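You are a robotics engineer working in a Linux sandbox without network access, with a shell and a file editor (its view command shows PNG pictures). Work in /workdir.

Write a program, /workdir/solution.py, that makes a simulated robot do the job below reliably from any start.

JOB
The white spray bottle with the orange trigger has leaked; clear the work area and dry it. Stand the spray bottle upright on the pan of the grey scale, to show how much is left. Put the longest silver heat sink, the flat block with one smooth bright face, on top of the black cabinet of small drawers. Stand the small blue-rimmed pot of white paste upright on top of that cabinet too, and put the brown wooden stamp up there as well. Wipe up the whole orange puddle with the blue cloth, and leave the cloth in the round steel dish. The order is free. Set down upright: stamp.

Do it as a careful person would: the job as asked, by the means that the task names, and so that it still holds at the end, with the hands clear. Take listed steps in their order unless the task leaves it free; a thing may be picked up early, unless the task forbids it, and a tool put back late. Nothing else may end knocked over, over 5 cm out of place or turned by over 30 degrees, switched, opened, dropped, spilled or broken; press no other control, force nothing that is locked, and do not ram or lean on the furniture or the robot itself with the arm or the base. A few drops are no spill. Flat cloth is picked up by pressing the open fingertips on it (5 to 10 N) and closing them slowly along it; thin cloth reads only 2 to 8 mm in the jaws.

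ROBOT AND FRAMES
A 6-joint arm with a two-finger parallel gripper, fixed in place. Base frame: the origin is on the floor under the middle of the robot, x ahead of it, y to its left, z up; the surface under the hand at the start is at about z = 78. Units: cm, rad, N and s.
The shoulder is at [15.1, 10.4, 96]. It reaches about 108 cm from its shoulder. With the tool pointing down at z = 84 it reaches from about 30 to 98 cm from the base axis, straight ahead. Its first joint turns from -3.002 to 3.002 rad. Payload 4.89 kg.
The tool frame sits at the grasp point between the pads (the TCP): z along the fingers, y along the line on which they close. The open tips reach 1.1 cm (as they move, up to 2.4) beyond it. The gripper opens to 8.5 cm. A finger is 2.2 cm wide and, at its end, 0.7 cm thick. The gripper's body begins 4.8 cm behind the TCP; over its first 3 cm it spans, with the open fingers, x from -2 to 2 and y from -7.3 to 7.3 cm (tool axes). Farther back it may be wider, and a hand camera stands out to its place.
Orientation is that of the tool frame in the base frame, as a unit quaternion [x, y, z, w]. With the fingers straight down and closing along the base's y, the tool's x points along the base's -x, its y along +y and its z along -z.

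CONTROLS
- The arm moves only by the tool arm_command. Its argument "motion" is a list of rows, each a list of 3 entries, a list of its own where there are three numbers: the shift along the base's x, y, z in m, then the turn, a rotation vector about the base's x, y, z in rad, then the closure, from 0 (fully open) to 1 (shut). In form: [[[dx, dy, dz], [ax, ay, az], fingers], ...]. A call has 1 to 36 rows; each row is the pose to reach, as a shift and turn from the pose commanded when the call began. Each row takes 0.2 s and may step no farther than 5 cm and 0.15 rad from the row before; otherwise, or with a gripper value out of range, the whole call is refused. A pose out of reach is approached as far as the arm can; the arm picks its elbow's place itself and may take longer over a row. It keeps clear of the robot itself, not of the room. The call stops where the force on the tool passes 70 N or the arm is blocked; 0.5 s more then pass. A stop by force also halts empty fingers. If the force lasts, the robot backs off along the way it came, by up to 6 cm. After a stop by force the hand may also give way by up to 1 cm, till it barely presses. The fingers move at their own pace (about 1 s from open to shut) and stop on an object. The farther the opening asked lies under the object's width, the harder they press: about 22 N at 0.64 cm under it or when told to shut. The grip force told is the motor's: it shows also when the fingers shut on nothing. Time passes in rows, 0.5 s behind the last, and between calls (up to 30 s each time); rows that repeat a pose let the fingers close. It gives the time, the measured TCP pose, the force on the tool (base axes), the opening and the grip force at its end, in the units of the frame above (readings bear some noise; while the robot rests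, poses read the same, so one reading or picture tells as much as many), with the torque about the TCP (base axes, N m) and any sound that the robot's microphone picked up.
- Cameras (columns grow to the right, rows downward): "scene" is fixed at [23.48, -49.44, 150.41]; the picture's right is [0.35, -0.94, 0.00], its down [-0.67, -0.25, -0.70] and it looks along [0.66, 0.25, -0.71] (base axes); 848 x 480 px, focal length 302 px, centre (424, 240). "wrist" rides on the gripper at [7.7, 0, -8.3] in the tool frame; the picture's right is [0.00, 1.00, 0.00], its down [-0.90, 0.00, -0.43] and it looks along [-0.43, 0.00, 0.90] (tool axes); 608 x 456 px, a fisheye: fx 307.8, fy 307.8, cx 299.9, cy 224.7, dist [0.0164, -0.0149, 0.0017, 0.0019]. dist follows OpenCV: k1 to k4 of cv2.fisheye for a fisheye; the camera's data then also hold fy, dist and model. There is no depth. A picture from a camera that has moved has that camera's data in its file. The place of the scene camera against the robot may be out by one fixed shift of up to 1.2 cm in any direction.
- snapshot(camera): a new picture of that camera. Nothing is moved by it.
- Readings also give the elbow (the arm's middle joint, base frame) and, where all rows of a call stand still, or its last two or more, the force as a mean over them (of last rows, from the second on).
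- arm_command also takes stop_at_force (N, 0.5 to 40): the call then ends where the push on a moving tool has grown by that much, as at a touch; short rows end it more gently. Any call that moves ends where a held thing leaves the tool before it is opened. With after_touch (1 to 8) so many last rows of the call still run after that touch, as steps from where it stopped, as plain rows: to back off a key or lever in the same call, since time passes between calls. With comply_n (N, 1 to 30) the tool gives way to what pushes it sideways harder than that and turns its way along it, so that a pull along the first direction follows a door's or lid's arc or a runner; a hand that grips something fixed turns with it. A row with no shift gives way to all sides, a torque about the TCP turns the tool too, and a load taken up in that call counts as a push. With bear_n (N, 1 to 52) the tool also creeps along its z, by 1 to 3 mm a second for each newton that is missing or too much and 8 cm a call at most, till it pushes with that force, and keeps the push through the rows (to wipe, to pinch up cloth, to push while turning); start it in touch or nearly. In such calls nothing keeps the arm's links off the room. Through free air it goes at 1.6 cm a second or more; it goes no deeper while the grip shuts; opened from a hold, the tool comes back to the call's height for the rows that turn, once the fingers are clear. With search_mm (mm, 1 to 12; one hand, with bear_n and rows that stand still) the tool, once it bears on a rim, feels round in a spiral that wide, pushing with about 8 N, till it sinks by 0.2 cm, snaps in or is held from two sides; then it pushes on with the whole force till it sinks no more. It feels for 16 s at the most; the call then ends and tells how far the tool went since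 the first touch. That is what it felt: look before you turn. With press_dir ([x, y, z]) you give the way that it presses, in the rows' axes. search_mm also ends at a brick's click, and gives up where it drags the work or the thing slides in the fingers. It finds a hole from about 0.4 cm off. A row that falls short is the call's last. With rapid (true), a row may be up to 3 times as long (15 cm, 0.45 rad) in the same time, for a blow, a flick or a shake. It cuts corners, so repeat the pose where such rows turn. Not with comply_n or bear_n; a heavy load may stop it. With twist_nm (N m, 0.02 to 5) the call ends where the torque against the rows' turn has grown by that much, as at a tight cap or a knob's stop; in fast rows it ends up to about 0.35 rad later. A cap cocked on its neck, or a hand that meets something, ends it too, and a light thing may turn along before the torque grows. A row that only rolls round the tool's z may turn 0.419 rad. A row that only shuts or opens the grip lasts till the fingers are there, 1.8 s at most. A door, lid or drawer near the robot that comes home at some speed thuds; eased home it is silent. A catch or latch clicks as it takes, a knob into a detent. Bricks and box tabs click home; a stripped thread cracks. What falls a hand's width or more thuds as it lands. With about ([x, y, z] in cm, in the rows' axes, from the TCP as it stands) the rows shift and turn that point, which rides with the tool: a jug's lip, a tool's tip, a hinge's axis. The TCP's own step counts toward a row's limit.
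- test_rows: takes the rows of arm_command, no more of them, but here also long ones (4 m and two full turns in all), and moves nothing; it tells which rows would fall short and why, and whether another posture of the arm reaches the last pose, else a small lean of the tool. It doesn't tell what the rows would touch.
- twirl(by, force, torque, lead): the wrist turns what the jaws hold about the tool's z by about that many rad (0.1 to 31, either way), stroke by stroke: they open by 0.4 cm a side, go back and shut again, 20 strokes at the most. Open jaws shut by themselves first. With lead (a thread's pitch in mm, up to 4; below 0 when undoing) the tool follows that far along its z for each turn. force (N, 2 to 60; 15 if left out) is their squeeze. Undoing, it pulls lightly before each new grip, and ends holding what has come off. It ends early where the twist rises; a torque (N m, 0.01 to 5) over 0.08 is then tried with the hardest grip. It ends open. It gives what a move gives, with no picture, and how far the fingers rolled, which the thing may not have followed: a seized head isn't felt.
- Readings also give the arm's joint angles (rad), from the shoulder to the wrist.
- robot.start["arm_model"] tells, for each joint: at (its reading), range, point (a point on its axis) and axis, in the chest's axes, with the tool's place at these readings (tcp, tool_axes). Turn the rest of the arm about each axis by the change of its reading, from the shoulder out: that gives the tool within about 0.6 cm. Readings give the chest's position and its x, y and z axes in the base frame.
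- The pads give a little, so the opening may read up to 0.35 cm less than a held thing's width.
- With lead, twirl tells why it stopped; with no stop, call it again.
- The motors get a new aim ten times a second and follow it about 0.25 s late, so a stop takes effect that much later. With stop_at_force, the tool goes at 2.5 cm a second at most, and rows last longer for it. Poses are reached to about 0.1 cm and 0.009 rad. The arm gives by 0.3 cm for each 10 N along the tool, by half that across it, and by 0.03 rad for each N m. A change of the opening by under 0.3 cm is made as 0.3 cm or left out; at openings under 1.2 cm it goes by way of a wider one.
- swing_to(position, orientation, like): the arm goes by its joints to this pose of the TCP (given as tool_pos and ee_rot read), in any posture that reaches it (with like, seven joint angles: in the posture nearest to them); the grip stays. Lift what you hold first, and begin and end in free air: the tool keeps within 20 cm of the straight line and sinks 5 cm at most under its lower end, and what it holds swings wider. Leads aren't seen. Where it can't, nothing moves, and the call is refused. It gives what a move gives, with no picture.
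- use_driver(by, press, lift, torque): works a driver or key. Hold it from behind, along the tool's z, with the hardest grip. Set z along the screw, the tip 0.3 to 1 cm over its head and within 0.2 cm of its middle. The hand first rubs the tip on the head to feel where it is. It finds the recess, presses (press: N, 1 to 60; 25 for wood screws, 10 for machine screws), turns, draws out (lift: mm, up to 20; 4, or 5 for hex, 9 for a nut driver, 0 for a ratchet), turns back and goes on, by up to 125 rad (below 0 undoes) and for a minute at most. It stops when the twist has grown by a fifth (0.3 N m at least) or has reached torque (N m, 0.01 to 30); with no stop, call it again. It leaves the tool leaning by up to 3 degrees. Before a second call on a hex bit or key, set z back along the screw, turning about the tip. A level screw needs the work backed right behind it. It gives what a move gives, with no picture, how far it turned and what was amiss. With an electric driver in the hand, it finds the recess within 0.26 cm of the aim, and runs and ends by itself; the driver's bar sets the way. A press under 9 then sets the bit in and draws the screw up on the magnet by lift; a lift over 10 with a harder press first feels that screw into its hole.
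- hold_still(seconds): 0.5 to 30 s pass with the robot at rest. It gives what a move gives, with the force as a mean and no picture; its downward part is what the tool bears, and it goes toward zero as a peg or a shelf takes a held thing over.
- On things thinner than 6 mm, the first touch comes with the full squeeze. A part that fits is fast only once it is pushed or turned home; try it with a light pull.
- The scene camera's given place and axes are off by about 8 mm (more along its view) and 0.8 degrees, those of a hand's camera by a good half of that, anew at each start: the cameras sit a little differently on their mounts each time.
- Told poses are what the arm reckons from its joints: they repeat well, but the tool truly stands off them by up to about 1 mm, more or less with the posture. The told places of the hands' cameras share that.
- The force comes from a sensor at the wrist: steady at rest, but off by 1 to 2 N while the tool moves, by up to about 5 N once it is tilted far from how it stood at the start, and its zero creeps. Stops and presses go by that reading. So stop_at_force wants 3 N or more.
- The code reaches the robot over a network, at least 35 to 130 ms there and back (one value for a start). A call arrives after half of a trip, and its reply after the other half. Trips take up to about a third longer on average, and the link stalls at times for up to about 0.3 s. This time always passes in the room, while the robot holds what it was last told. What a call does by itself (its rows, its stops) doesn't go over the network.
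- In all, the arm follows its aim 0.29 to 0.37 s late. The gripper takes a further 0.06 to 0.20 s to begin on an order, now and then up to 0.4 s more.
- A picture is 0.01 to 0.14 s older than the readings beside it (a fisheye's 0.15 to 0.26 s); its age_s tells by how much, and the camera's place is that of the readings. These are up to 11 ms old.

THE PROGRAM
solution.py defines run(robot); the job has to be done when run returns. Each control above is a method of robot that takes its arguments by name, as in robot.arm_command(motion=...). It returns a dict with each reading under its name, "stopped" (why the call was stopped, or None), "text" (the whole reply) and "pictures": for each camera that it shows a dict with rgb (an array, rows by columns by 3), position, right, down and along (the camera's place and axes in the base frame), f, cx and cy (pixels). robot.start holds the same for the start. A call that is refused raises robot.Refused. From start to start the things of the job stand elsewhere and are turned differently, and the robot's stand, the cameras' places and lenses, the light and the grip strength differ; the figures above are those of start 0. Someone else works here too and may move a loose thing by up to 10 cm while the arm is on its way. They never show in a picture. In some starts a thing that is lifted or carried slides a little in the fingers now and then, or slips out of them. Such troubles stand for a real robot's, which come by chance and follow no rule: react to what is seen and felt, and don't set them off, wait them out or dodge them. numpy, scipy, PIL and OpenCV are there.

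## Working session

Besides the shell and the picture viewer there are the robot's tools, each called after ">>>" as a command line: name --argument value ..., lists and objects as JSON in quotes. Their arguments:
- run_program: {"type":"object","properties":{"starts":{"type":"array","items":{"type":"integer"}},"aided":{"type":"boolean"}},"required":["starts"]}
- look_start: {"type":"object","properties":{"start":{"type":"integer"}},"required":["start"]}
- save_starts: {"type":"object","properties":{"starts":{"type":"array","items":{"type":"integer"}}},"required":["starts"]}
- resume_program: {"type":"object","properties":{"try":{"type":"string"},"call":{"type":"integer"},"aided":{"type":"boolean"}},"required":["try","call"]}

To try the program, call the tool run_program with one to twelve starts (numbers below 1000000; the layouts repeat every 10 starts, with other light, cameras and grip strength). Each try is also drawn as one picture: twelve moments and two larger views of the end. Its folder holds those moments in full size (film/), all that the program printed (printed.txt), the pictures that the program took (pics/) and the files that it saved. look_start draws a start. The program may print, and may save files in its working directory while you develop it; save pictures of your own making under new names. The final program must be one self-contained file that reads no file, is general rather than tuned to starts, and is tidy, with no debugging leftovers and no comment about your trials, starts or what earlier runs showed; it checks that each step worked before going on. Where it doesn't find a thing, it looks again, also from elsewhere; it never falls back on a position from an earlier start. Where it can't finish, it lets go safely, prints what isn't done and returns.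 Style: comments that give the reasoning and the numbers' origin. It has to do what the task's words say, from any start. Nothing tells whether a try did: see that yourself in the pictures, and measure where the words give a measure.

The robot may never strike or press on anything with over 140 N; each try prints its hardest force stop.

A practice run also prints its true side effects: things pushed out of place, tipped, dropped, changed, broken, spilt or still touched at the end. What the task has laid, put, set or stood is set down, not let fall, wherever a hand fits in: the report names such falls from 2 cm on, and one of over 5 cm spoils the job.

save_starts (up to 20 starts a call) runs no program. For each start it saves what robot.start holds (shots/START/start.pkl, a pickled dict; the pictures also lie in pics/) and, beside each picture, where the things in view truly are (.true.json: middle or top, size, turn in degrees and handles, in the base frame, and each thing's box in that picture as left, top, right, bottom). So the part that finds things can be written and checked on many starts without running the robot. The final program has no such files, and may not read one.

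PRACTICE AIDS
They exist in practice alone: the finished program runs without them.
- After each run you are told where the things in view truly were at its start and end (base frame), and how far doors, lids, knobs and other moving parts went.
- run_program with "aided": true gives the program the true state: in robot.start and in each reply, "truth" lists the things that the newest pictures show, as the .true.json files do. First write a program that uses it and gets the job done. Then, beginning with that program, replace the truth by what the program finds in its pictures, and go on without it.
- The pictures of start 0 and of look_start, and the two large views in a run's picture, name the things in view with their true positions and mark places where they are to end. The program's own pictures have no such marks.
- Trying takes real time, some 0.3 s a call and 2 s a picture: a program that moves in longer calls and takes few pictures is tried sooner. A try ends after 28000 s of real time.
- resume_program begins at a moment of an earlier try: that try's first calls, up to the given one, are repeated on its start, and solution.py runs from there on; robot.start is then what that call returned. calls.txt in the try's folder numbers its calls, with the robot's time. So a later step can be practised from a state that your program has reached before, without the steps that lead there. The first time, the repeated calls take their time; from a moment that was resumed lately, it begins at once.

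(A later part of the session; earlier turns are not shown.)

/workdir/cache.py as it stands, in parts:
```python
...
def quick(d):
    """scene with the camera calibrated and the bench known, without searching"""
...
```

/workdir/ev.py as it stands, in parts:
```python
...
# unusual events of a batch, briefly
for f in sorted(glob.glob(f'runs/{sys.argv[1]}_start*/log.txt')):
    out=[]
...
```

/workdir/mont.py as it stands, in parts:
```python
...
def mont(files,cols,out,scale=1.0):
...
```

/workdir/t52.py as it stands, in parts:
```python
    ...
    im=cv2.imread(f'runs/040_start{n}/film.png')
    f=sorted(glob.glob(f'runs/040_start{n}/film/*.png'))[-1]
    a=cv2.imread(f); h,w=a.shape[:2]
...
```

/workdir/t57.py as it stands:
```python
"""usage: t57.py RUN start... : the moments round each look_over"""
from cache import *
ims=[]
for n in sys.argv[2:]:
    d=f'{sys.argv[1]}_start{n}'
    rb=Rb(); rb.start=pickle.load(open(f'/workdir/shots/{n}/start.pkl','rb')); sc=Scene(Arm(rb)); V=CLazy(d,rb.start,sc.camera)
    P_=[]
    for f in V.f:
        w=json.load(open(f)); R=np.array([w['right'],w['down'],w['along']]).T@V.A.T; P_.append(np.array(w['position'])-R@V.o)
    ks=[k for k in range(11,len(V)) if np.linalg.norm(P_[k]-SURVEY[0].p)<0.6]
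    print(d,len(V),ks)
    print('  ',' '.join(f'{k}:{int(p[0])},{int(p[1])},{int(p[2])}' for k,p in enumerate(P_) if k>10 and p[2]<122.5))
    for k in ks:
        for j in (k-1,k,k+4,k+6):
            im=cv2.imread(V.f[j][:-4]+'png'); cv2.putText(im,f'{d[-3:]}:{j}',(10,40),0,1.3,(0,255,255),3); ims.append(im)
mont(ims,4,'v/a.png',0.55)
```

View /workdir/v/a.png

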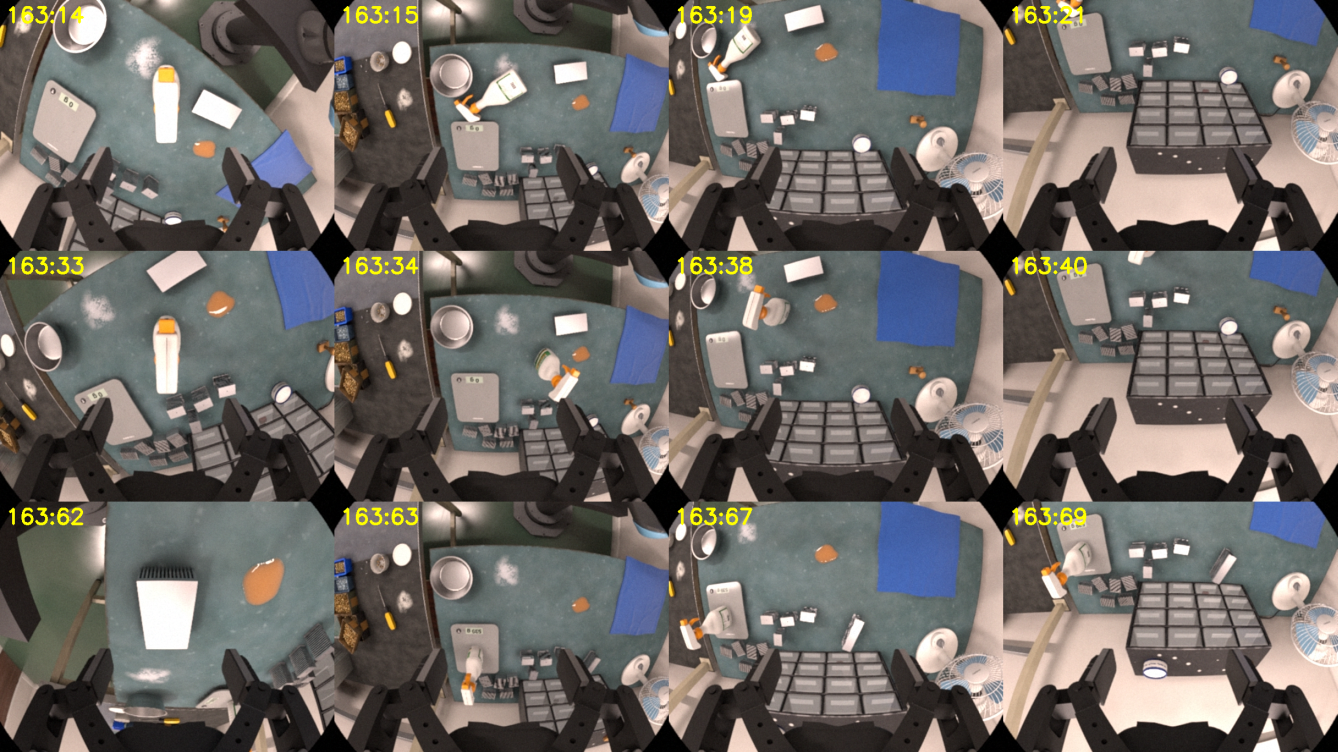

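>>> run_program --starts '[172,173,174,175,176,177,178,179,180,181]'

```text
start 172: the program ran to its end; ended at 532 s after 281 calls; force stops 0; side effects: none; picture: runs/043_start172/film.png
truly, at the start (base frame, cm): bench cleaner bottle middle [31.4, -16.7, 89.2], turned -46.0 degrees; parts scale pan top [61.8, -36.0, 79.8], turned -90.0 degrees; long heat sink middle [48.4, -17.3, 79.4], turned 163.0 degrees; small parts cabinet top top [84.0, 2.0, 108.0], turned -90.0 degrees; thermal paste pot middle [65.0, 20.6, 79.7], turned -136.0 degrees; rubber stamp middle [63.5, 34.5, 81.3], turned -90.0 degrees; microfibre cloth middle [38.1, 34.9, 78.3], its own corners [[21.6, 51.8, 78.3], [21.3, 19.5, 78.4], [53.6, 18.7, 78.3], [53.8, 51.0, 78.5]], 100% lying open; steel dish middle [31.6, -39.0, 80.5], turned -86.0 degrees
truly, at the end (base frame, cm): bench cleaner bottle middle [60.2, -36.0, 91.0], turned 0.0 degrees; parts scale pan top [61.8, -36.0, 79.8], turned -90.0 degrees; long heat sink middle [83.6, 2.0, 109.4], turned -179.0 degrees; small parts cabinet top top [84.0, 2.0, 108.0], turned -90.0 degrees; thermal paste pot middle [83.2, -10.9, 109.7], turned -125.0 degrees; rubber stamp middle [83.1, 14.9, 111.3], turned -88.0 degrees; microfibre cloth middle [31.3, -38.8, 81.6], its own corners [[30.1, -41.4, 78.7], [31.1, -40.3, 79.0], [34.6, -38.5, 78.7], [32.1, -36.5, 78.6]], 13% lying open; steel dish middle [31.6, -39.0, 80.5], turned -87.0 degrees; top third small parts cabinet drawer middle [83.5, -2.9, 102.8], slid to 0.0 (shut 0.0, open 12.5); top second small parts cabinet drawer middle [83.5, 6.8, 102.8], slid to 0.0 (shut 0.0, open 12.5); top right small parts cabinet drawer middle [83.5, -12.6, 102.8],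 slid to 0.0 (shut 0.0, open 12.5); top left small parts cabinet drawer middle [83.5, 16.5, 102.8], slid to 0.0 (shut 0.0, open 12.5); second third small parts cabinet drawer middle [83.5, -2.9, 95.5], slid to 0.0 (shut 0.0, open 12.5); second second small parts cabinet drawer middle [83.5, 6.8, 95.5], slid to 0.0 (shut 0.0, open 12.5); second right small parts cabinet drawer middle [83.5, -12.6, 95.5], slid to 0.0 (shut 0.0, open 12.5); small heat sink middle [61.0, -3.5, 80.9], turned -98.0 degrees
truly, parts that move: bench cleaner bottle trigger turns from 0 (shut) to 20 (open) degrees: -0 at the start, -0 to -0 on the way, -0 at the end; desk fan vanes turns from 0 (shut) to 180 (open) degrees: 0 at the start, 0 to 0 on the way, 0 at the end; top left small parts cabinet drawer slides from 0 (shut) to 125 (open) mm: 0 at the start, 0 to 0 on the way, 0 at the end; top second small parts cabinet drawer slides from 0 (shut) to 125 (open) mm: 0 at the start, 0 to 0 on the way, 0 at the end; second left small parts cabinet drawer slides from 0 (shut) to 125 (open) mm: 0 at the start, 0 to 0 on the way, 0 at the end; second second small parts cabinet drawer slides from 0 (shut) to 125 (open) mm: 0 at the start, 0 to 0 on the way, 0 at the end; third left small parts cabinet drawer slides from 0 (shut) to 125 (open) mm: 0 at the start, 0 to 0 on the way, 0 at the end; top third small parts cabinet drawer slides from 0 (shut) to 125 (open) mm: 0 at the start, 0 to 0 on the way, 0 at the end
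The job is done.

start 173: the program ran to its end; ended at 480 s after 235 calls; force stops 0; side effects: none; picture: runs/043_start173/film.png
truly, at the start (base frame, cm): bench cleaner bottle middle [42.8, -23.4, 89.2], turned 37.0 degrees; parts scale pan top [71.8, -41.0, 79.8], turned -90.0 degrees; long heat sink middle [41.0, -9.5, 79.4], turned 102.0 degrees; small parts cabinet top top [94.0, -3.0, 108.0], turned -90.0 degrees; thermal paste pot middle [82.5, 9.4, 79.7], turned -92.0 degrees; rubber stamp middle [73.5, 29.5, 81.3], turned -90.0 degrees; microfibre cloth middle [48.1, 29.9, 78.3], its own corners [[31.6, 46.9, 78.3], [31.3, 14.5, 78.4], [63.6, 13.7, 78.3], [63.8, 46.0, 78.5]], 100% lying open; steel dish middle [42.5, -46.9, 80.5], turned -170.0 degrees; bench cleaner bottle trigger middle [40.4, -25.2, 96.0], turned to -0.0 degrees (shut 0.0, open 20.0)
truly, at the end (base frame, cm): bench cleaner bottle middle [70.3, -41.0, 91.0], turned 0.0 degrees; parts scale pan top [71.8, -41.0, 79.8], turned -90.0 degrees; long heat sink middle [93.6, -2.7, 109.4], turned -180.0 degrees; small parts cabinet top top [94.0, -3.0, 108.0], turned -90.0 degrees; thermal paste pot middle [93.1, -15.7, 109.7], turned -92.0 degrees; rubber stamp middle [93.1, 10.3, 111.3], turned -88.0 degrees; microfibre cloth middle [42.5, -46.9, 81.8], its own corners [[38.3, -47.2, 78.7], [42.4, -49.0, 78.6], [41.3, -45.3, 80.3], [47.1, -44.9, 80.8]], 13% lying open; steel dish middle [42.5, -46.9, 80.5], turned -170.0 degrees; top second small parts cabinet drawer middle [93.5, 1.8, 102.8], slid to 0.0 (shut 0.0, open 12.5); top third small parts cabinet drawer middle [93.5, -7.9, 102.8], slid to 0.0 (shut 0.0, open 12.5); top left small parts cabinet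 drawer middle [93.5, 11.5, 102.8], slid to 0.0 (shut 0.0, open 12.5)
truly, parts that move: bench cleaner bottle trigger turns from 0 (shut) to 20 (open) degrees: -0 at the start, -0 to -0 on the way, -0 at the end; desk fan vanes turns from 0 (shut) to 180 (open) degrees: 0 at the start, 0 to 0 on the way, 0 at the end; top left small parts cabinet drawer slides from 0 (shut) to 125 (open) mm: 0 at the start, 0 to 0 on the way, 0 at the end; second left small parts cabinet drawer slides from 0 (shut) to 125 (open) mm: 0 at the start, 0 to 0 on the way, 0 at the end; top second small parts cabinet drawer slides from 0 (shut) to 125 (open) mm: 0 at the start, 0 to 0 on the way, 0 at the end; top third small parts cabinet drawer slides from 0 (shut) to 125 (open) mm: 0 at the start, 0 to 0 on the way, 0 at the end; top right small parts cabinet drawer slides from 0 (shut) to 125 (open) mm: 0 at the start, 0 to 0 on the way, 0 at the end; second second small parts cabinet drawer slides from 0 (shut) to 125 (open) mm: 0 at the start, 0 to 0 on the way, 0 at the end
The job is done.

start 174: the program ran to its end; ended at 460 s after 236 calls; force stops 0; side effects: none; picture: runs/043_start174/film.png
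truly, at the start (base frame, cm): bench cleaner bottle middle [46.0, -17.8, 89.2], turned 80.0 degrees; parts scale pan top [71.8, -36.0, 79.8], turned -90.0 degrees; long heat sink middle [37.0, -13.2, 79.4], turned -97.0 degrees; small parts cabinet top top [94.0, 2.0, 108.0], turned -90.0 degrees; thermal paste pot middle [76.5, 16.9, 79.7], turned -55.0 degrees; rubber stamp middle [73.5, 34.5, 81.3], turned -90.0 degrees; microfibre cloth middle [48.1, 34.9, 78.3], its own corners [[31.6, 51.9, 78.3], [31.3, 19.5, 78.4], [63.6, 18.7, 78.3], [63.8, 51.0, 78.5]], 100% lying open; steel dish middle [45.0, -33.7, 80.5], turned -116.0 degrees; bench cleaner bottle trigger middle [45.4, -20.9, 96.0], turned to -0.0 degrees (shut 0.0, open 20.0)
truly, at the end (base frame, cm): bench cleaner bottle middle [70.5, -36.1, 91.0], turned 0.0 degrees; parts scale pan top [71.8, -36.0, 79.8], turned -90.0 degrees; long heat sink middle [93.3, 2.0, 109.4], turned -179.0 degrees; small parts cabinet top top [94.0, 2.0, 108.0], turned -90.0 degrees; thermal paste pot middle [93.0, -11.0, 109.7], turned -54.0 degrees; rubber stamp middle [92.7, 14.9, 111.3], turned -103.0 degrees; microfibre cloth middle [45.6, -33.8, 82.0], its own corners [[41.1, -34.8, 78.7], [44.7, -38.3, 78.7], [45.8, -33.2, 78.7], [46.7, -34.4, 79.3]], 14% lying open; steel dish middle [45.0, -33.7, 80.5], turned -116.0 degrees; top third small parts cabinet drawer middle [93.5, -2.9, 102.8], slid to 0.0 (shut 0.0, open 12.5); top second small parts cabinet drawer middle [93.5, 6.8, 102.8], slid to 0.0 (shut 0.0, open 12.5)
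truly, parts that move: bench cleaner bottle trigger turns from 0 (shut) to 20 (open) degrees: -0 at the start, -0 to -0 on the way, -0 at the end; desk fan vanes turns from 0 (shut) to 180 (open) degrees: 0 at the start, 0 to 0 on the way, 0 at the end; top left small parts cabinet drawer slides from 0 (shut) to 125 (open) mm: 0 at the start, 0 to 0 on the way, 0 at the end; top second small parts cabinet drawer slides from 0 (shut) to 125 (open) mm: 0 at the start, 0 to 0 on the way, 0 at the end; second left small parts cabinet drawer slides from 0 (shut) to 125 (open) mm: 0 at the start, 0 to 0 on the way, 0 at the end; top third small parts cabinet drawer slides from 0 (shut) to 125 (open) mm: 0 at the start, 0 to 0 on the way, 0 at the end; top right small parts cabinet drawer slides from 0 (shut) to 125 (open) mm: 0 at the start, 0 to 0 on the way, 0 at the end; second third small parts cabinet drawer slides from 0 (shut) to 125 (open) mm: 0 at the start, 0 to 0 on the way, 0 at the end
The job is done.

start 175: the program ran to its end; ended at 456 s after 236 calls; force stops 0; side effects: none; picture: runs/043_start175/film.png
truly, at the start (base frame, cm): bench cleaner bottle middle [41.0, -24.2, 89.2], turned -3.0 degrees; parts scale pan top [71.8, -41.0, 79.8], turned -90.0 degrees; long heat sink middle [59.9, -19.3, 79.4], turned -94.0 degrees; small parts cabinet top top [94.0, -3.0, 108.0], turned -90.0 degrees; thermal paste pot middle [72.9, 20.3, 79.7], turned 104.0 degrees; rubber stamp middle [73.5, 29.5, 81.3], turned -90.0 degrees; microfibre cloth middle [48.1, 29.9, 78.3], its own corners [[31.6, 46.9, 78.3], [31.3, 14.5, 78.4], [63.6, 13.7, 78.3], [63.8, 46.0, 78.5]], 100% lying open; steel dish middle [48.0, -44.4, 80.5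], turned -24.0 degrees; bench cleaner bottle trigger middle [37.9, -24.0, 96.0], turned to -0.0 degrees (shut 0.0, open 20.0)
truly, at the end (base frame, cm): bench cleaner bottle middle [70.5, -41.1, 91.0], turned 0.0 degrees; parts scale pan top [71.8, -41.0, 79.8], turned -90.0 degrees; long heat sink middle [93.6, -2.9, 109.4], turned -179.0 degrees; small parts cabinet top top [94.0, -3.0, 108.0], turned -90.0 degrees; thermal paste pot middle [93.2, -15.9, 109.7], turned 60.0 degrees; rubber stamp middle [93.1, 10.1, 111.3], turned -107.0 degrees; microfibre cloth middle [48.5, -43.9, 81.6], its own corners [[44.4, -43.0, 78.7], [44.1, -44.8, 78.7], [44.7, -45.4, 78.6], [47.8, -38.7, 78.3]], 14% lying open; steel dish middle [48.0, -44.4, 80.5], turned -24.0 degrees; top second small parts cabinet drawer middle [93.5, 1.8, 102.8], slid to 0.0 (shut 0.0, open 12.5); top third small parts cabinet drawer middle [93.5, -7.9, 102.8], slid to 0.0 (shut 0.0, open 12.5); top left small parts cabinet drawer middle [93.5, 11.5, 102.8], slid to 0.0 (shut 0.0, open 12.5)
truly, parts that move: bench cleaner bottle trigger turns from 0 (shut) to 20 (open) degrees: -0 at the start, -0 to -0 on the way, -0 at the end; desk fan vanes turns from 0 (shut) to 180 (open) degrees: 0 at the start, 0 to 0 on the way, 0 at the end; top left small parts cabinet drawer slides from 0 (shut) to 125 (open) mm: 0 at the start, 0 to 0 on the way, 0 at the end; second left small parts cabinet drawer slides from 0 (shut) to 125 (open) mm: 0 at the start, 0 to 0 on the way, 0 at the end; top second small parts cabinet drawer slides from 0 (shut) to 125 (open) mm: 0 at the start, 0 to 0 on the way, 0 at the end; top third small parts cabinet drawer slides from 0 (shut) to 125 (open) mm: 0 at the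 start, 0 to 0 on the way, 0 at the end; top right small parts cabinet drawer slides from 0 (shut) to 125 (open) mm: 0 at the start, 0 to 0 on the way, 0 at the end; second second small parts cabinet drawer slides from 0 (shut) to 125 (open) mm: 0 at the start, 0 to 0 on the way, 0 at the end
The job is done.

start 176: the program ran to its end; ended at 453 s after 236 calls; force stops 0; side effects: none; picture: runs/043_start176/film.png
truly, at the start (base frame, cm): bench cleaner bottle middle [42.4, -14.2, 89.2], turned -107.0 degrees; parts scale pan top [71.8, -36.0, 79.8], turned -90.0 degrees; long heat sink middle [61.3, -4.3, 79.4], turned -86.0 degrees; small parts cabinet top top [94.0, 2.0, 108.0], turned -90.0 degrees; thermal paste pot middle [80.1, 7.1, 79.7], turned -20.0 degrees; rubber stamp middle [73.5, 34.5, 81.3], turned -90.0 degrees; microfibre cloth middle [48.1, 34.9, 78.3], its own corners [[31.6, 51.8, 78.3], [31.3, 19.5, 78.4], [63.6, 18.7, 78.3], [63.8, 50.9, 78.5]], 100% lying open; steel dish middle [42.2, -42.3, 80.5], turned 118.0 degrees; bench cleaner bottle trigger middle [43.3, -11.3, 96.0], turned to -0.0 degrees (shut 0.0, open 20.0)
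truly, at the end (base frame, cm): bench cleaner bottle middle [72.5, -36.0, 91.0], turned 179.0 degrees; parts scale pan top [71.8, -36.0, 79.8], turned -90.0 degrees; long heat sink middle [93.3, 1.9, 109.4], turned 1.0 degrees; small parts cabinet top top [94.0, 2.0, 108.0], turned -90.0 degrees; thermal paste pot middle [93.0, -11.1, 109.7], turned -18.0 degrees; rubber stamp middle [92.6, 14.9, 111.3], turned -104.0 degrees; microfibre cloth middle [42.3, -42.1, 81.8], its own corners [[40.0, -43.1, 78.7], [38.7, -45.4, 78.6], [42.6, -42.0, 78.6], [42.2, -39.4, 78.6]], 12% lying open; steel dish middle [42.2, -42.3, 80.5], turned 119.0 degrees; top third small parts cabinet drawer middle [93.5, -2.9, 102.8], slid to 0.0 (shut 0.0, open 12.5); top second small parts cabinet drawer middle [93.5, 6.8, 102.8], slid to 0.0 (shut 0.0, open 12.5)
truly, parts that move: bench cleaner bottle trigger turns from 0 (shut) to 20 (open) degrees: -0 at the start, -0 to -0 on the way, -0 at the end; desk fan vanes turns from 0 (shut) to 180 (open) degrees: 0 at the start, 0 to 0 on the way, 0 at the end; top left small parts cabinet drawer slides from 0 (shut) to 125 (open) mm: 0 at the start, 0 to 0 on the way, 0 at the end; top second small parts cabinet drawer slides from 0 (shut) to 125 (open) mm: 0 at the start, 0 to 0 on the way, 0 at the end; second left small parts cabinet drawer slides from 0 (shut) to 125 (open) mm: 0 at the start, 0 to 0 on the way, 0 at the end; top third small parts cabinet drawer slides from 0 (shut) to 125 (open) mm: 0 at the start, 0 to 0 on the way, 0 at the end; top right small parts cabinet drawer slides from 0 (shut) to 125 (open) mm: 0 at the start, 0 to 0 on the way, 0 at the end; second third small parts cabinet drawer slides from 0 (shut)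 to 125 (open) mm: 0 at the start, 0 to 0 on the way, 0 at the end
The job is done.

start 177: the program ran to its end; ended at 483 s after 236 calls; force stops 0; side effects: none; picture: runs/043_start177/film.png
truly, at the start (base frame, cm): bench cleaner bottle middle [31.1, -19.6, 89.2], turned 58.0 degrees; parts scale pan top [61.8, -36.0, 79.8], turned -90.0 degrees; long heat sink middle [43.6, -22.1, 79.4], turned 168.0 degrees; small parts cabinet top top [84.0, 2.0, 108.0], turned -90.0 degrees; thermal paste pot middle [39.1, 14.4, 79.7], turned 7.0 degrees; rubber stamp middle [63.5, 34.5, 81.3], turned -90.0 degrees; microfibre cloth middle [38.1, 34.9, 78.3], its own corners [[21.6, 51.8, 78.3], [21.3, 19.5, 78.4], [53.6, 18.7, 78.3], [53.8, 51.0, 78.5]], 100% lying open; steel dish middle [33.7, -42.1, 80.5], turned -154.0 degrees; bench cleaner bottle trigger middle [29.5, -22.2, 96.0], turned to -0.0 degrees (shut 0.0, open 20.0); top right small parts cabinet drawer middle [83.5, -12.6, 102.8], slid to 0.0 (shut 0.0, open 12.5); top third small parts cabinet drawer middle [83.5, -2.9, 102.8], slid to 0.0 (shut 0.0, open 12.5)
truly, at the end (base frame, cm): bench cleaner bottle middle [60.4, -35.9, 91.0], turned 0.0 degrees; parts scale pan top [61.8, -36.0, 79.8], turned -90.0 degrees; long heat sink middle [83.7, 2.1, 109.4], turned -180.0 degrees; small parts cabinet top top [84.0, 2.0, 108.0], turned -90.0 degrees; thermal paste pot middle [83.4, -10.9, 109.7], turned 22.0 degrees; rubber stamp middle [83.3, 15.1, 111.3], turned -87.0 degrees; microfibre cloth middle [34.0, -41.8, 81.8], its own corners [[31.1, -38.6, 78.6], [30.1, -44.4, 78.6], [35.9, -39.8, 78.7], [37.7, -39.3, 79.6]], 13% lying open; steel dish middle [33.7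, -42.1, 80.5], turned -154.0 degrees; top third small parts cabinet drawer middle [83.5, -2.9, 102.8], slid to 0.0 (shut 0.0, open 12.5); top second small parts cabinet drawer middle [83.5, 6.8, 102.8], slid to 0.0 (shut 0.0, open 12.5); top right small parts cabinet drawer middle [83.5, -12.6, 102.8], slid to 0.0 (shut 0.0, open 12.5); top left small parts cabinet drawer middle [83.5, 16.5, 102.8], slid to 0.0 (shut 0.0, open 12.5); second third small parts cabinet drawer middle [83.5, -2.9, 95.5], slid to 0.0 (shut 0.0, open 12.5); second second small parts cabinet drawer middle [83.5, 6.8, 95.5], slid to 0.0 (shut 0.0, open 12.5); second right small parts cabinet drawer middle [83.5, -12.6, 95.5], slid to 0.0 (shut 0.0, open 12.5); small heat sink middle [61.0, -3.5, 80.9], turned -98.0 degrees
truly, parts that move: bench cleaner bottle trigger turns from 0 (shut) to 20 (open) degrees: -0 at the start, -0 to -0 on the way, -0 at the end; top right small parts cabinet drawer slides from 0 (shut) to 125 (open) mm: 0 at the start, 0 to 0 on the way, 0 at the end; top third small parts cabinet drawer slides from 0 (shut) to 125 (open) mm: 0 at the start, 0 to 0 on the way, 0 at the end; desk fan vanes turns from 0 (shut) to 180 (open) degrees: 0 at the start, 0 to 0 on the way, 0 at the end; top left small parts cabinet drawer slides from 0 (shut) to 125 (open) mm: 0 at the start, 0 to 0 on the way, 0 at the end; top second small parts cabinet drawer slides from 0 (shut) to 125 (open) mm: 0 at the start, 0 to 0 on the way, 0 at the end; second left small parts cabinet drawer slides from 0 (shut) to 125 (open) mm: 0 at the start, 0 to 0 on the way, 0 at the end; second second small parts cabinet drawer slides from 0 (shut) to 125 (open) mm: 0 at the start, 0 to 0 on the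 way, 0 at the end
The job is done.

start 178: the program ran to its end; ended at 491 s after 253 calls; force stops 0; side effects: none; picture: runs/043_start178/film.png
truly, at the start (base frame, cm): bench cleaner bottle middle [33.8, -23.0, 89.2], turned 120.0 degrees; parts scale pan top [66.8, -31.0, 79.8], turned -90.0 degrees; long heat sink middle [56.1, -17.6, 79.4], turned -8.0 degrees; small parts cabinet top top [89.0, 7.0, 108.0], turned -90.0 degrees; thermal paste pot middle [74.4, 3.7, 79.7], turned 13.0 degrees; rubber stamp middle [68.5, 39.5, 81.3], turned -90.0 degrees; microfibre cloth middle [43.1, 39.9, 78.3], its own corners [[26.6, 56.9, 78.3], [26.3, 24.5, 78.4], [58.6, 23.7, 78.3], [58.8, 56.0, 78.5]], 100% lying open; steel dish middle [37.9, -39.2, 80.5], turned -163.0 degrees
truly, at the end (base frame, cm): bench cleaner bottle middle [67.8, -31.0, 91.0], turned -180.0 degrees; parts scale pan top [66.8, -31.0, 79.8], turned -90.0 degrees; long heat sink middle [88.0, 7.3, 109.4], turned 1.0 degrees; small parts cabinet top top [89.0, 7.0, 108.0], turned -90.0 degrees; thermal paste pot middle [88.7, -5.7, 109.7], turned 29.0 degrees; rubber stamp middle [88.1, 20.3, 111.3], turned -115.0 degrees; microfibre cloth middle [37.6, -39.1, 81.9], its own corners [[33.8, -39.9, 78.8], [36.7, -40.6, 78.8], [38.2, -41.5, 78.9], [37.5, -40.2, 78.6]], 12% lying open; steel dish middle [37.9, -39.2, 80.5], turned -163.0 degrees; top third small parts cabinet drawer middle [88.5, 2.1, 102.8], slid to 0.0 (shut 0.0, open 12.5); top right small parts cabinet drawer middle [88.5, -7.6, 102.8], slid to 0.0 (shut 0.0, open 12.5); top second small parts cabinet drawer middle [88.5, 11.8, 102.8], slid to 0.0 (shut 0.0, open 12.5); bench cleaner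 bottle trigger middle [70.8, -31.0, 97.8], turned to -0.0 degrees (shut 0.0, open 20.0); second third small parts cabinet drawer middle [88.5, 2.1, 95.5], slid to 0.0 (shut 0.0, open 12.5); small heat sink middle [66.0, 1.5, 80.9], turned -98.0 degrees; second right small parts cabinet drawer middle [88.5, -7.6, 95.5], slid to 0.0 (shut 0.0, open 12.5); small heat sink middle [67.5, -5.0, 80.9], turned -84.0 degrees
truly, parts that move: bench cleaner bottle trigger turns from 0 (shut) to 20 (open) degrees: -0 at the start, -0 to -0 on the way, -0 at the end; top left small parts cabinet drawer slides from 0 (shut) to 125 (open) mm: 0 at the start, 0 to 0 on the way, 0 at the end; desk fan vanes turns from 0 (shut) to 180 (open) degrees: 0 at the start, 0 to 0 on the way, 0 at the end; top second small parts cabinet drawer slides from 0 (shut) to 125 (open) mm: 0 at the start, 0 to 0 on the way, 0 at the end; second left small parts cabinet drawer slides from 0 (shut) to 125 (open) mm: 0 at the start, 0 to 0 on the way, 0 at the end; second second small parts cabinet drawer slides from 0 (shut) to 125 (open) mm: 0 at the start, 0 to 0 on the way, 0 at the end; top third small parts cabinet drawer slides from 0 (shut) to 125 (open) mm: 0 at the start, 0 to 0 on the way, 0 at the end; third left small parts cabinet drawer slides from 0 (shut) to 125 (open) mm: 0 at the start, 0 to 0 on the way, 0 at the end
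The job is done.

start 179: the program ran to its end; ended at 549 s after 280 calls; force stops 0; side effects: none; picture: runs/043_start179/film.png
truly, at the start (base frame, cm): bench cleaner bottle middle [45.7, -16.0, 89.2], turned -21.0 degrees; parts scale pan top [71.8, -36.0, 79.8], turned -90.0 degrees; long heat sink middle [60.4, -15.0, 79.4], turned 34.0 degrees; small parts cabinet top top [94.0, 2.0, 108.0], turned -90.0 degrees; thermal paste pot middle [78.4, 8.1, 79.7], turned -148.0 degrees; rubber stamp middle [73.5, 34.5, 81.3], turned -90.0 degrees; microfibre cloth middle [48.1, 34.9, 78.3], its own corners [[31.6, 51.8, 78.3], [31.3, 19.5, 78.4], [63.6, 18.7, 78.3], [63.8, 50.9, 78.5]], 100% lying open; steel dish middle [45.8, -43.5, 80.5], turned 123.0 degrees; bench cleaner bottle trigger middle [42.8, -14.9, 96.0], turned to -0.0 degrees (shut 0.0, open 20.0)
truly, at the end (base frame, cm): bench cleaner bottle middle [70.4, -36.1, 91.0], turned 0.0 degrees; parts scale pan top [71.8, -36.0, 79.8], turned -90.0 degrees; long heat sink middle [93.8, 2.0, 109.4], turned 0.0 degrees; small parts cabinet top top [94.0, 2.0, 108.0], turned -90.0 degrees; thermal paste pot middle [93.3, -11.0, 109.7], turned -149.0 degrees; rubber stamp middle [93.1, 15.0, 111.3], turned -104.0 degrees; microfibre cloth middle [46.4, -43.7, 81.7], its own corners [[47.3, -47.7, 78.7], [43.5, -43.4, 78.7], [53.8, -51.4, 76.4], [46.9, -45.7, 78.6]], 14% lying open; steel dish middle [45.8, -43.5, 80.5], turned 123.0 degrees; top third small parts cabinet drawer middle [93.5, -2.9, 102.8], slid to 0.0 (shut 0.0, open 12.5); top second small parts cabinet drawer middle [93.5, 6.8, 102.8], slid to 0.0 (shut 0.0, open 12.5)
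truly, parts that move: bench cleaner bottle trigger turns from 0 (shut) to 20 (open) degrees: -0 at the start, -0 to -0 on the way, -0 at the end; desk fan vanes turns from 0 (shut) to 180 (open) degrees: 0 at the start, 0 to 0 on the way, 0 at the end; top left small parts cabinet drawer slides from 0 (shut) to 125 (open) mm: 0 at the start, 0 to 0 on the way, 0 at the end; top second small parts cabinet drawer slides from 0 (shut) to 125 (open) mm: 0 at the start, 0 to 0 on the way, 0 at the end; second left small parts cabinet drawer slides from 0 (shut) to 125 (open) mm: 0 at the start, 0 to 0 on the way, 0 at the end; top third small parts cabinet drawer slides from 0 (shut) to 125 (open) mm: 0 at the start, 0 to 0 on the way, 0 at the end; top right small parts cabinet drawer slides from 0 (shut) to 125 (open) mm: 0 at the start, 0 to 0 on the way, 0 at the end; second third small parts cabinet drawer slides from 0 (shut) to 125 (open) mm: 0 at the start, 0 to 0 on the way, 0 at the end
The job is done.

start 180: the program ran to its end; ended at 528 s after 278 calls; force stops 0; side effects: none; picture: runs/043_start180/film.png
truly, at the start (base frame, cm): bench cleaner bottle middle [48.5, -5.0, 89.2], turned 47.0 degrees; parts scale pan top [71.8, -31.0, 79.8], turned -90.0 degrees; long heat sink middle [61.3, -5.5, 79.4], turned -5.0 degrees; small parts cabinet top top [94.0, 7.0, 108.0], turned -90.0 degrees; thermal paste pot middle [67.6, 14.6, 79.7], turned 129.0 degrees; rubber stamp middle [73.5, 39.5, 81.3], turned -90.0 degrees; microfibre cloth middle [48.1, 39.9, 78.3], its own corners [[31.6, 56.9, 78.3], [31.3, 24.5, 78.4], [63.6, 23.7, 78.3], [63.8, 56.0, 78.5]], 100% lying open; steel dish middle [40.9, -34.4, 80.5], turned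 -131.0 degrees; bench cleaner bottle trigger middle [46.4, -7.3, 96.0], turned to -0.0 degrees (shut 0.0, open 20.0)
truly, at the end (base frame, cm): bench cleaner bottle middle [70.7, -30.9, 91.0], turned 0.0 degrees; parts scale pan top [71.8, -31.0, 79.8], turned -90.0 degrees; long heat sink middle [93.6, 7.2, 109.4], turned 1.0 degrees; small parts cabinet top top [94.0, 7.0, 108.0], turned -90.0 degrees; thermal paste pot middle [93.2, -5.8, 109.7], turned 129.0 degrees; rubber stamp middle [93.2, 20.2, 111.3], turned -117.0 degrees; microfibre cloth middle [41.4, -34.4, 81.8], its own corners [[35.7, -36.2, 81.6], [35.7, -37.0, 83.2], [44.1, -33.7, 78.7], [41.5, -35.2, 78.8]], 13% lying open; steel dish middle [40.9, -34.4, 80.5], turned -131.0 degrees; bench cleaner bottle trigger middle [67.6, -30.9, 97.8], turned to -0.0 degrees (shut 0.0, open 20.0); top third small parts cabinet drawer middle [93.5, 2.1, 102.8], slid to 0.0 (shut 0.0, open 12.5); top right small parts cabinet drawer middle [93.5, -7.6, 102.8], slid to 0.0 (shut 0.0, open 12.5)
truly, parts that move: bench cleaner bottle trigger turns from 0 (shut) to 20 (open) degrees: -0 at the start, -0 to -0 on the way, -0 at the end; desk fan vanes turns from 0 (shut) to 180 (open) degrees: 0 at the start, 0 to 0 on the way, 0 at the end; top left small parts cabinet drawer slides from 0 (shut) to 125 (open) mm: 0 at the start, 0 to 0 on the way, 0 at the end; top second small parts cabinet drawer slides from 0 (shut) to 125 (open) mm: 0 at the start, 0 to 0 on the way, 0 at the end; second left small parts cabinet drawer slides from 0 (shut) to 125 (open) mm: 0 at the start, 0 to 0 on the way, 0 at the end; second second small parts cabinet drawer slides from 0 (shut) to 125 (open) mm: 0 at the start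, 0 to 0 on the way, 0 at the end; top third small parts cabinet drawer slides from 0 (shut) to 125 (open) mm: 0 at the start, 0 to 0 on the way, 0 at the end; top right small parts cabinet drawer slides from 0 (shut) to 125 (open) mm: 0 at the start, 0 to 0 on the way, 0 at the end
The job is done.

start 181: the program ran to its end; ended at 483 s after 236 calls; force stops 0; side effects: none; picture: runs/043_start181/film.png
truly, at the start (base frame, cm): bench cleaner bottle middle [41.5, -11.3, 89.2], turned -65.0 degrees; parts scale pan top [71.8, -36.0, 79.8], turned -90.0 degrees; long heat sink middle [53.5, -12.8, 79.4], turned 131.0 degrees; small parts cabinet top top [94.0, 2.0, 108.0], turned -90.0 degrees; thermal paste pot middle [82.4, 18.0, 79.7], turned -169.0 degrees; rubber stamp middle [73.5, 34.5, 81.3], turned -90.0 degrees; microfibre cloth middle [48.1, 34.9, 78.3], its own corners [[31.6, 51.8, 78.3], [31.3, 19.5, 78.4], [63.6, 18.7, 78.3], [63.8, 50.9, 78.5]], 100% lying open; steel dish middle [39.6, -42.0, 80.5], turned 101.0 degrees; bench cleaner bottle trigger middle [40.2, -8.6, 96.0], turned to -0.0 degrees (shut 0.0, open 20.0)
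truly, at the end (base frame, cm): bench cleaner bottle middle [70.2, -36.1, 91.0], turned 0.0 degrees; parts scale pan top [71.8, -36.0, 79.8], turned -90.0 degrees; long heat sink middle [93.6, 2.1, 109.4], turned 180.0 degrees; small parts cabinet top top [94.0, 2.0, 108.0], turned -90.0 degrees; thermal paste pot middle [93.3, -10.8, 109.7], turned -169.0 degrees; rubber stamp middle [93.2, 15.2, 111.3], turned -106.0 degrees; microfibre cloth middle [39.9, -41.8, 82.0], its own corners [[36.5, -42.3, 78.7], [37.4, -44.5, 78.6], [37.9, -45.2, 79.4], [40.2, -39.3, 78.6]], 14% lying open; steel dish middle [39.6, -42.0, 80.5], turned 101.0 degrees; top third small parts cabinet drawer middle [93.5, -2.9, 102.8], slid to 0.0 (shut 0.0, open 12.5); top second small parts cabinet drawer middle [93.5, 6.8, 102.8], slid to 0.0 (shut 0.0, open 12.5)
truly, parts that move: bench cleaner bottle trigger turns from 0 (shut) to 20 (open) degrees: -0 at the start, -0 to -0 on the way, -0 at the end; desk fan vanes turns from 0 (shut) to 180 (open) degrees: 0 at the start, 0 to 0 on the way, 0 at the end; top left small parts cabinet drawer slides from 0 (shut) to 125 (open) mm: 0 at the start, 0 to 0 on the way, 0 at the end; top second small parts cabinet drawer slides from 0 (shut) to 125 (open) mm: 0 at the start, 0 to 0 on the way, 0 at the end; second left small parts cabinet drawer slides from 0 (shut) to 125 (open) mm: 0 at the start, 0 to 0 on the way, 0 at the end; top third small parts cabinet drawer slides from 0 (shut) to 125 (open) mm: 0 at the start, 0 to 0 on the way, 0 at the end; top right small parts cabinet drawer slides from 0 (shut) to 125 (open) mm: 0 at the start, 0 to 0 on the way, 0 at the end; second third small parts cabinet drawer slides from 0 (shut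) to 125 (open) mm: 0 at the start, 0 to 0 on the way, 0 at the end
The job is done.
```

>>> save_starts --starts '[172,173,174,175,176,177,178,179,180,181]'

```text
shots/172: start.pkl, pics/000_scene.true.json, pics/000_wrist.true.json
shots/173: start.pkl, pics/000_scene.true.json, pics/000_wrist.true.json
shots/174: start.pkl, pics/000_scene.true.json, pics/000_wrist.true.json
shots/175: start.pkl, pics/000_scene.true.json, pics/000_wrist.true.json
shots/176: start.pkl, pics/000_scene.true.json, pics/000_wrist.true.json
shots/177: start.pkl, pics/000_scene.true.json, pics/000_wrist.true.json
shots/178: start.pkl, pics/000_scene.true.json, pics/000_wrist.true.json
shots/179: start.pkl, pics/000_scene.true.json, pics/000_wrist.true.json
shots/180: start.pkl, pics/000_scene.true.json, pics/000_wrist.true.json
shots/181: start.pkl, pics/000_scene.true.json, pics/000_wrist.true.json
```

```bash
cd /workdir && cat > t58.py <<'E'
import cv2,glob,sys,numpy as np
from mont import mont
ims=[]
for d in sorted(glob.glob(f'runs/{sys.argv[1]}_start*')):
    a=cv2.imread(sorted(glob.glob(d+'/film/*.png'))[-1]); 
    hsv=cv2.cvtColor(a,cv2.COLOR_BGR2HSV); m=cv2.inRange(hsv,(85,40,50),(102,140,170)); m=cv2.morphologyEx(m,cv2.MORPH_OPEN,np.ones((7,7),np.uint8))
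    n,l,st,c=cv2.connectedComponentsWithStats(m); k=1+st[1:,4].argmax(); x=int(np.clip(st[k,0]+st[k,2]/2-150,0,a.shape[1]-300))
    a=cv2.resize(a[60:380,x:x+300],None,fx=1.25,fy=1.25,interpolation=cv2.INTER_CUBIC)
    cv2.putText(a,d[-3:],(10,30),0,1,(0,255,255),2); ims.append(a)
mont(ims,4,'v/b.png',1.0)
E
python3 t58.py 043; cat t50.py; grep -n "STOW" src/cloth.py; sed -n '/def stow/,$p' src/cloth.py
```

```text
from cache import *
ims=[]
for d in [r for r in RUNS if r.startswith(sys.argv[1])]:
    sc,V=quick(d); p=sc.things[DISH.name].p
    for v in (V[len(V)-2],V[len(V)-1]):
        im=cv2.resize(crop(v,p+(0,0,4),80),(250,250),interpolation=cv2.INTER_CUBIC); cv2.putText(im,d[-3:],(4,22),0,0.7,(0,255,255),2); ims.append(im)
mont(ims,6,'v/a.png',1.0)
12:STOW = [turn_z(45 * k) @ (np.interp(z, (11, 17), (3.0, 6.3)), 0, z) - (1, 0, 0)
179:        paths = [[Pose(seen.p + turn_z(yaw) @ offset, yaw) for offset in STOW] for yaw in range(-90, 91, 30)]
    def stow(self):
        """Lowers the wad into the dish and lets go; returns the place."""
        arm, scene = self.arm, self.scene
        dish = scene.things[DISH.name]
        for at in self.poses_beside(dish.p) + [pose(dish.p[0] + 14, dish.p[1] + 28, HIGH), Pose(HUB, -45)]:
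            views = [scene.look(at, CLOTH_HIGH)]
            seen = scene.confirm(dish, views) or scene.seek(DISH, views)
            if seen:
                break
        else:
            del scene.things[DISH.name]
            raise Failed("the dish can't be found")
        obstacles = Obstacles(scene, seen)
        paths = [[Pose(seen.p + turn_z(yaw) @ offset, yaw) for offset in STOW] for yaw in range(-90, 91, 30)]
        path = cheapest((obstacles.crowding(path[::3], WAD[1:]) + abs(path[0].yaw) / 200, path) for path in paths)
        arm.travel(path[0], CLOTH_HIGH)
        arm.move(*path[1:], step=3)
        arm.move(path[-1].at_height(BENCH_Z + 3.5), step=0.5, stop_at_force=10)
        arm.set_gap(6.0)
        arm.move(arm.pose.shifted(z=9), step=2)
        arm.set_gap(FULL_GAP)
        self.stowings += 1
        return seen.p

    def tamp(self):
        """Presses the wad down into the dish with both fingertips, twice and crosswise, where the hand has room."""
        arm, dish = self.arm, self.scene.things[DISH.name]
        obstacles, gap = Obstacles(self.scene, dish), 4.5
        arm.set_gap(gap)
        for yaw in (-90, 0):
            low, over = (Pose(dish.p, yaw).shifted(z=z) for z in (3, 16))
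            if obstacles.crowding([low, over], gap=gap) < obstacles.TIGHT:
                arm.travel(over, over.p[2])
                arm.move(low, step=0.5, stop_at_force=15)
                arm.move(over, step=2)
        arm.set_gap(FULL_GAP)


def middle_of(places):
    """The point of the bench halfway between the extremes of these places (x, y)."""
    return np.append((places.min(0) + places.max(0)) / 2, BENCH_Z)
```

View /workdir/v/b.png

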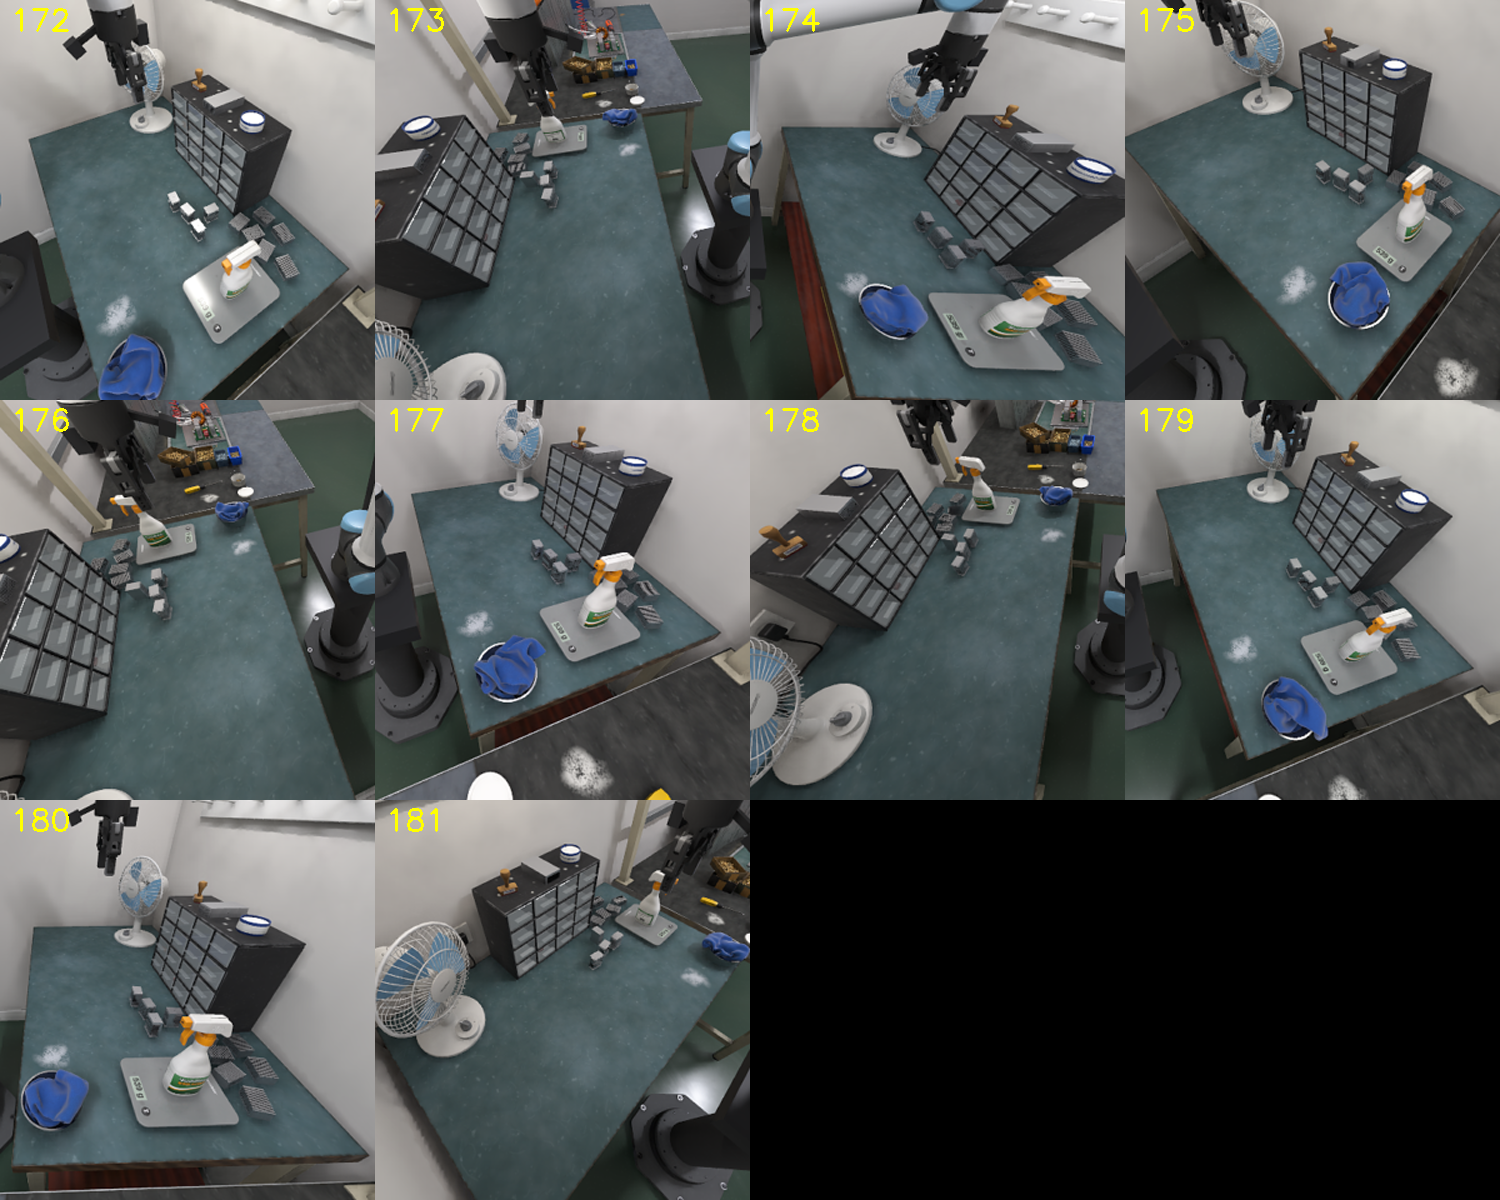

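```bash
cd /workdir && cat > t55.py <<'E'
from cache import *
cv2.setNumThreads(1)
for n in range(172+int(sys.argv[1]),182,2):
    sc,V=quick(f'043_start{n}')
E
(OMP_NUM_THREADS=1 python3 t55.py 0 & OMP_NUM_THREADS=1 python3 t55.py 1; wait); python3 t50.py 043 && cp v/a.png v/b.png; python3 t57.py 043 172 178 179 180 173 174 175 176 177 181
```

```text
043_start172 68 [21]
   14:31,-17,108 15:61,-36,107 16:60,-35,111 20:61,20,88 33:59,20,88 34:79,-10,118 38:60,34,91 39:79,15,121 43:44,-16,89 44:79,2,118 51:48,-16,109 52:48,19,110 53:37,-20,109
043_start178 58 []
   14:33,-22,108 15:67,-30,107 16:67,-30,110 20:70,4,88 21:84,-5,121 25:65,37,91 26:85,20,121 30:52,-16,88 31:85,7,119 33:78,8,119 34:84,7,118 41:53,-11,109 42:53,24,109 43:43,-20,109
043_start179 68 [21]
   14:46,-16,108 15:71,-35,108 16:70,-35,110 20:74,8,88 33:67,8,88 34:89,-10,118 38:69,33,91 39:88,15,121 43:57,-17,88 44:89,2,118 51:58,-16,109 52:58,19,109 53:51,-25,110
043_start180 68 [31]
   14:48,-4,108 15:71,-30,107 16:71,-31,109 20:63,14,88 21:89,-5,118 25:69,37,91 26:88,20,121 30:57,-5,89 43:57,-11,89 44:89,7,118 51:58,-11,110 52:58,24,110 53:46,-16,109
043_start173 55 []
   14:43,-23,108 15:71,-41,107 16:70,-40,110 20:78,9,88 21:89,-15,118 25:69,29,91 26:89,10,121 30:40,-5,88 31:89,-2,119 38:58,15,110 39:58,-20,109 40:48,-28,110
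043_start174 55 []
   14:46,-17,108 15:71,-35,107 16:70,-35,110 20:72,16,88 21:89,-11,118 25:69,33,91 26:88,14,121 30:36,-17,88 31:89,1,119 38:58,-16,109 39:58,19,109 40:51,-15,109
043_start175 55 []
   14:41,-24,108 15:71,-40,107 16:71,-40,109 20:70,17,88 21:89,-15,118 25:70,28,91 26:89,10,121 30:59,-22,89 31:89,-2,118 38:58,14,109 39:58,-21,109 40:54,-26,109
043_start176 55 []
   14:42,-14,108 15:72,-36,108 16:72,-35,110 20:76,7,88 21:89,-11,118 25:69,33,91 26:88,14,121 30:61,0,88 31:88,1,118 38:58,-16,109 39:58,19,110 40:48,-24,109
043_start177 55 []
   14:31,-19,108 15:61,-36,108 16:61,-35,110 20:35,15,88 21:79,-10,118 25:60,34,91 26:79,15,121 30:39,-21,89 31:79,2,119 38:48,-16,109 39:48,19,109 40:39,-23,109
043_start181 55 []
   14:41,-11,108 15:70,-36,107 16:70,-36,112 20:78,17,88 21:89,-10,118 25:69,33,91 26:88,15,121 30:51,-10,89 31:89,2,118 38:58,-16,109 39:58,19,109 40:45,-23,110
```

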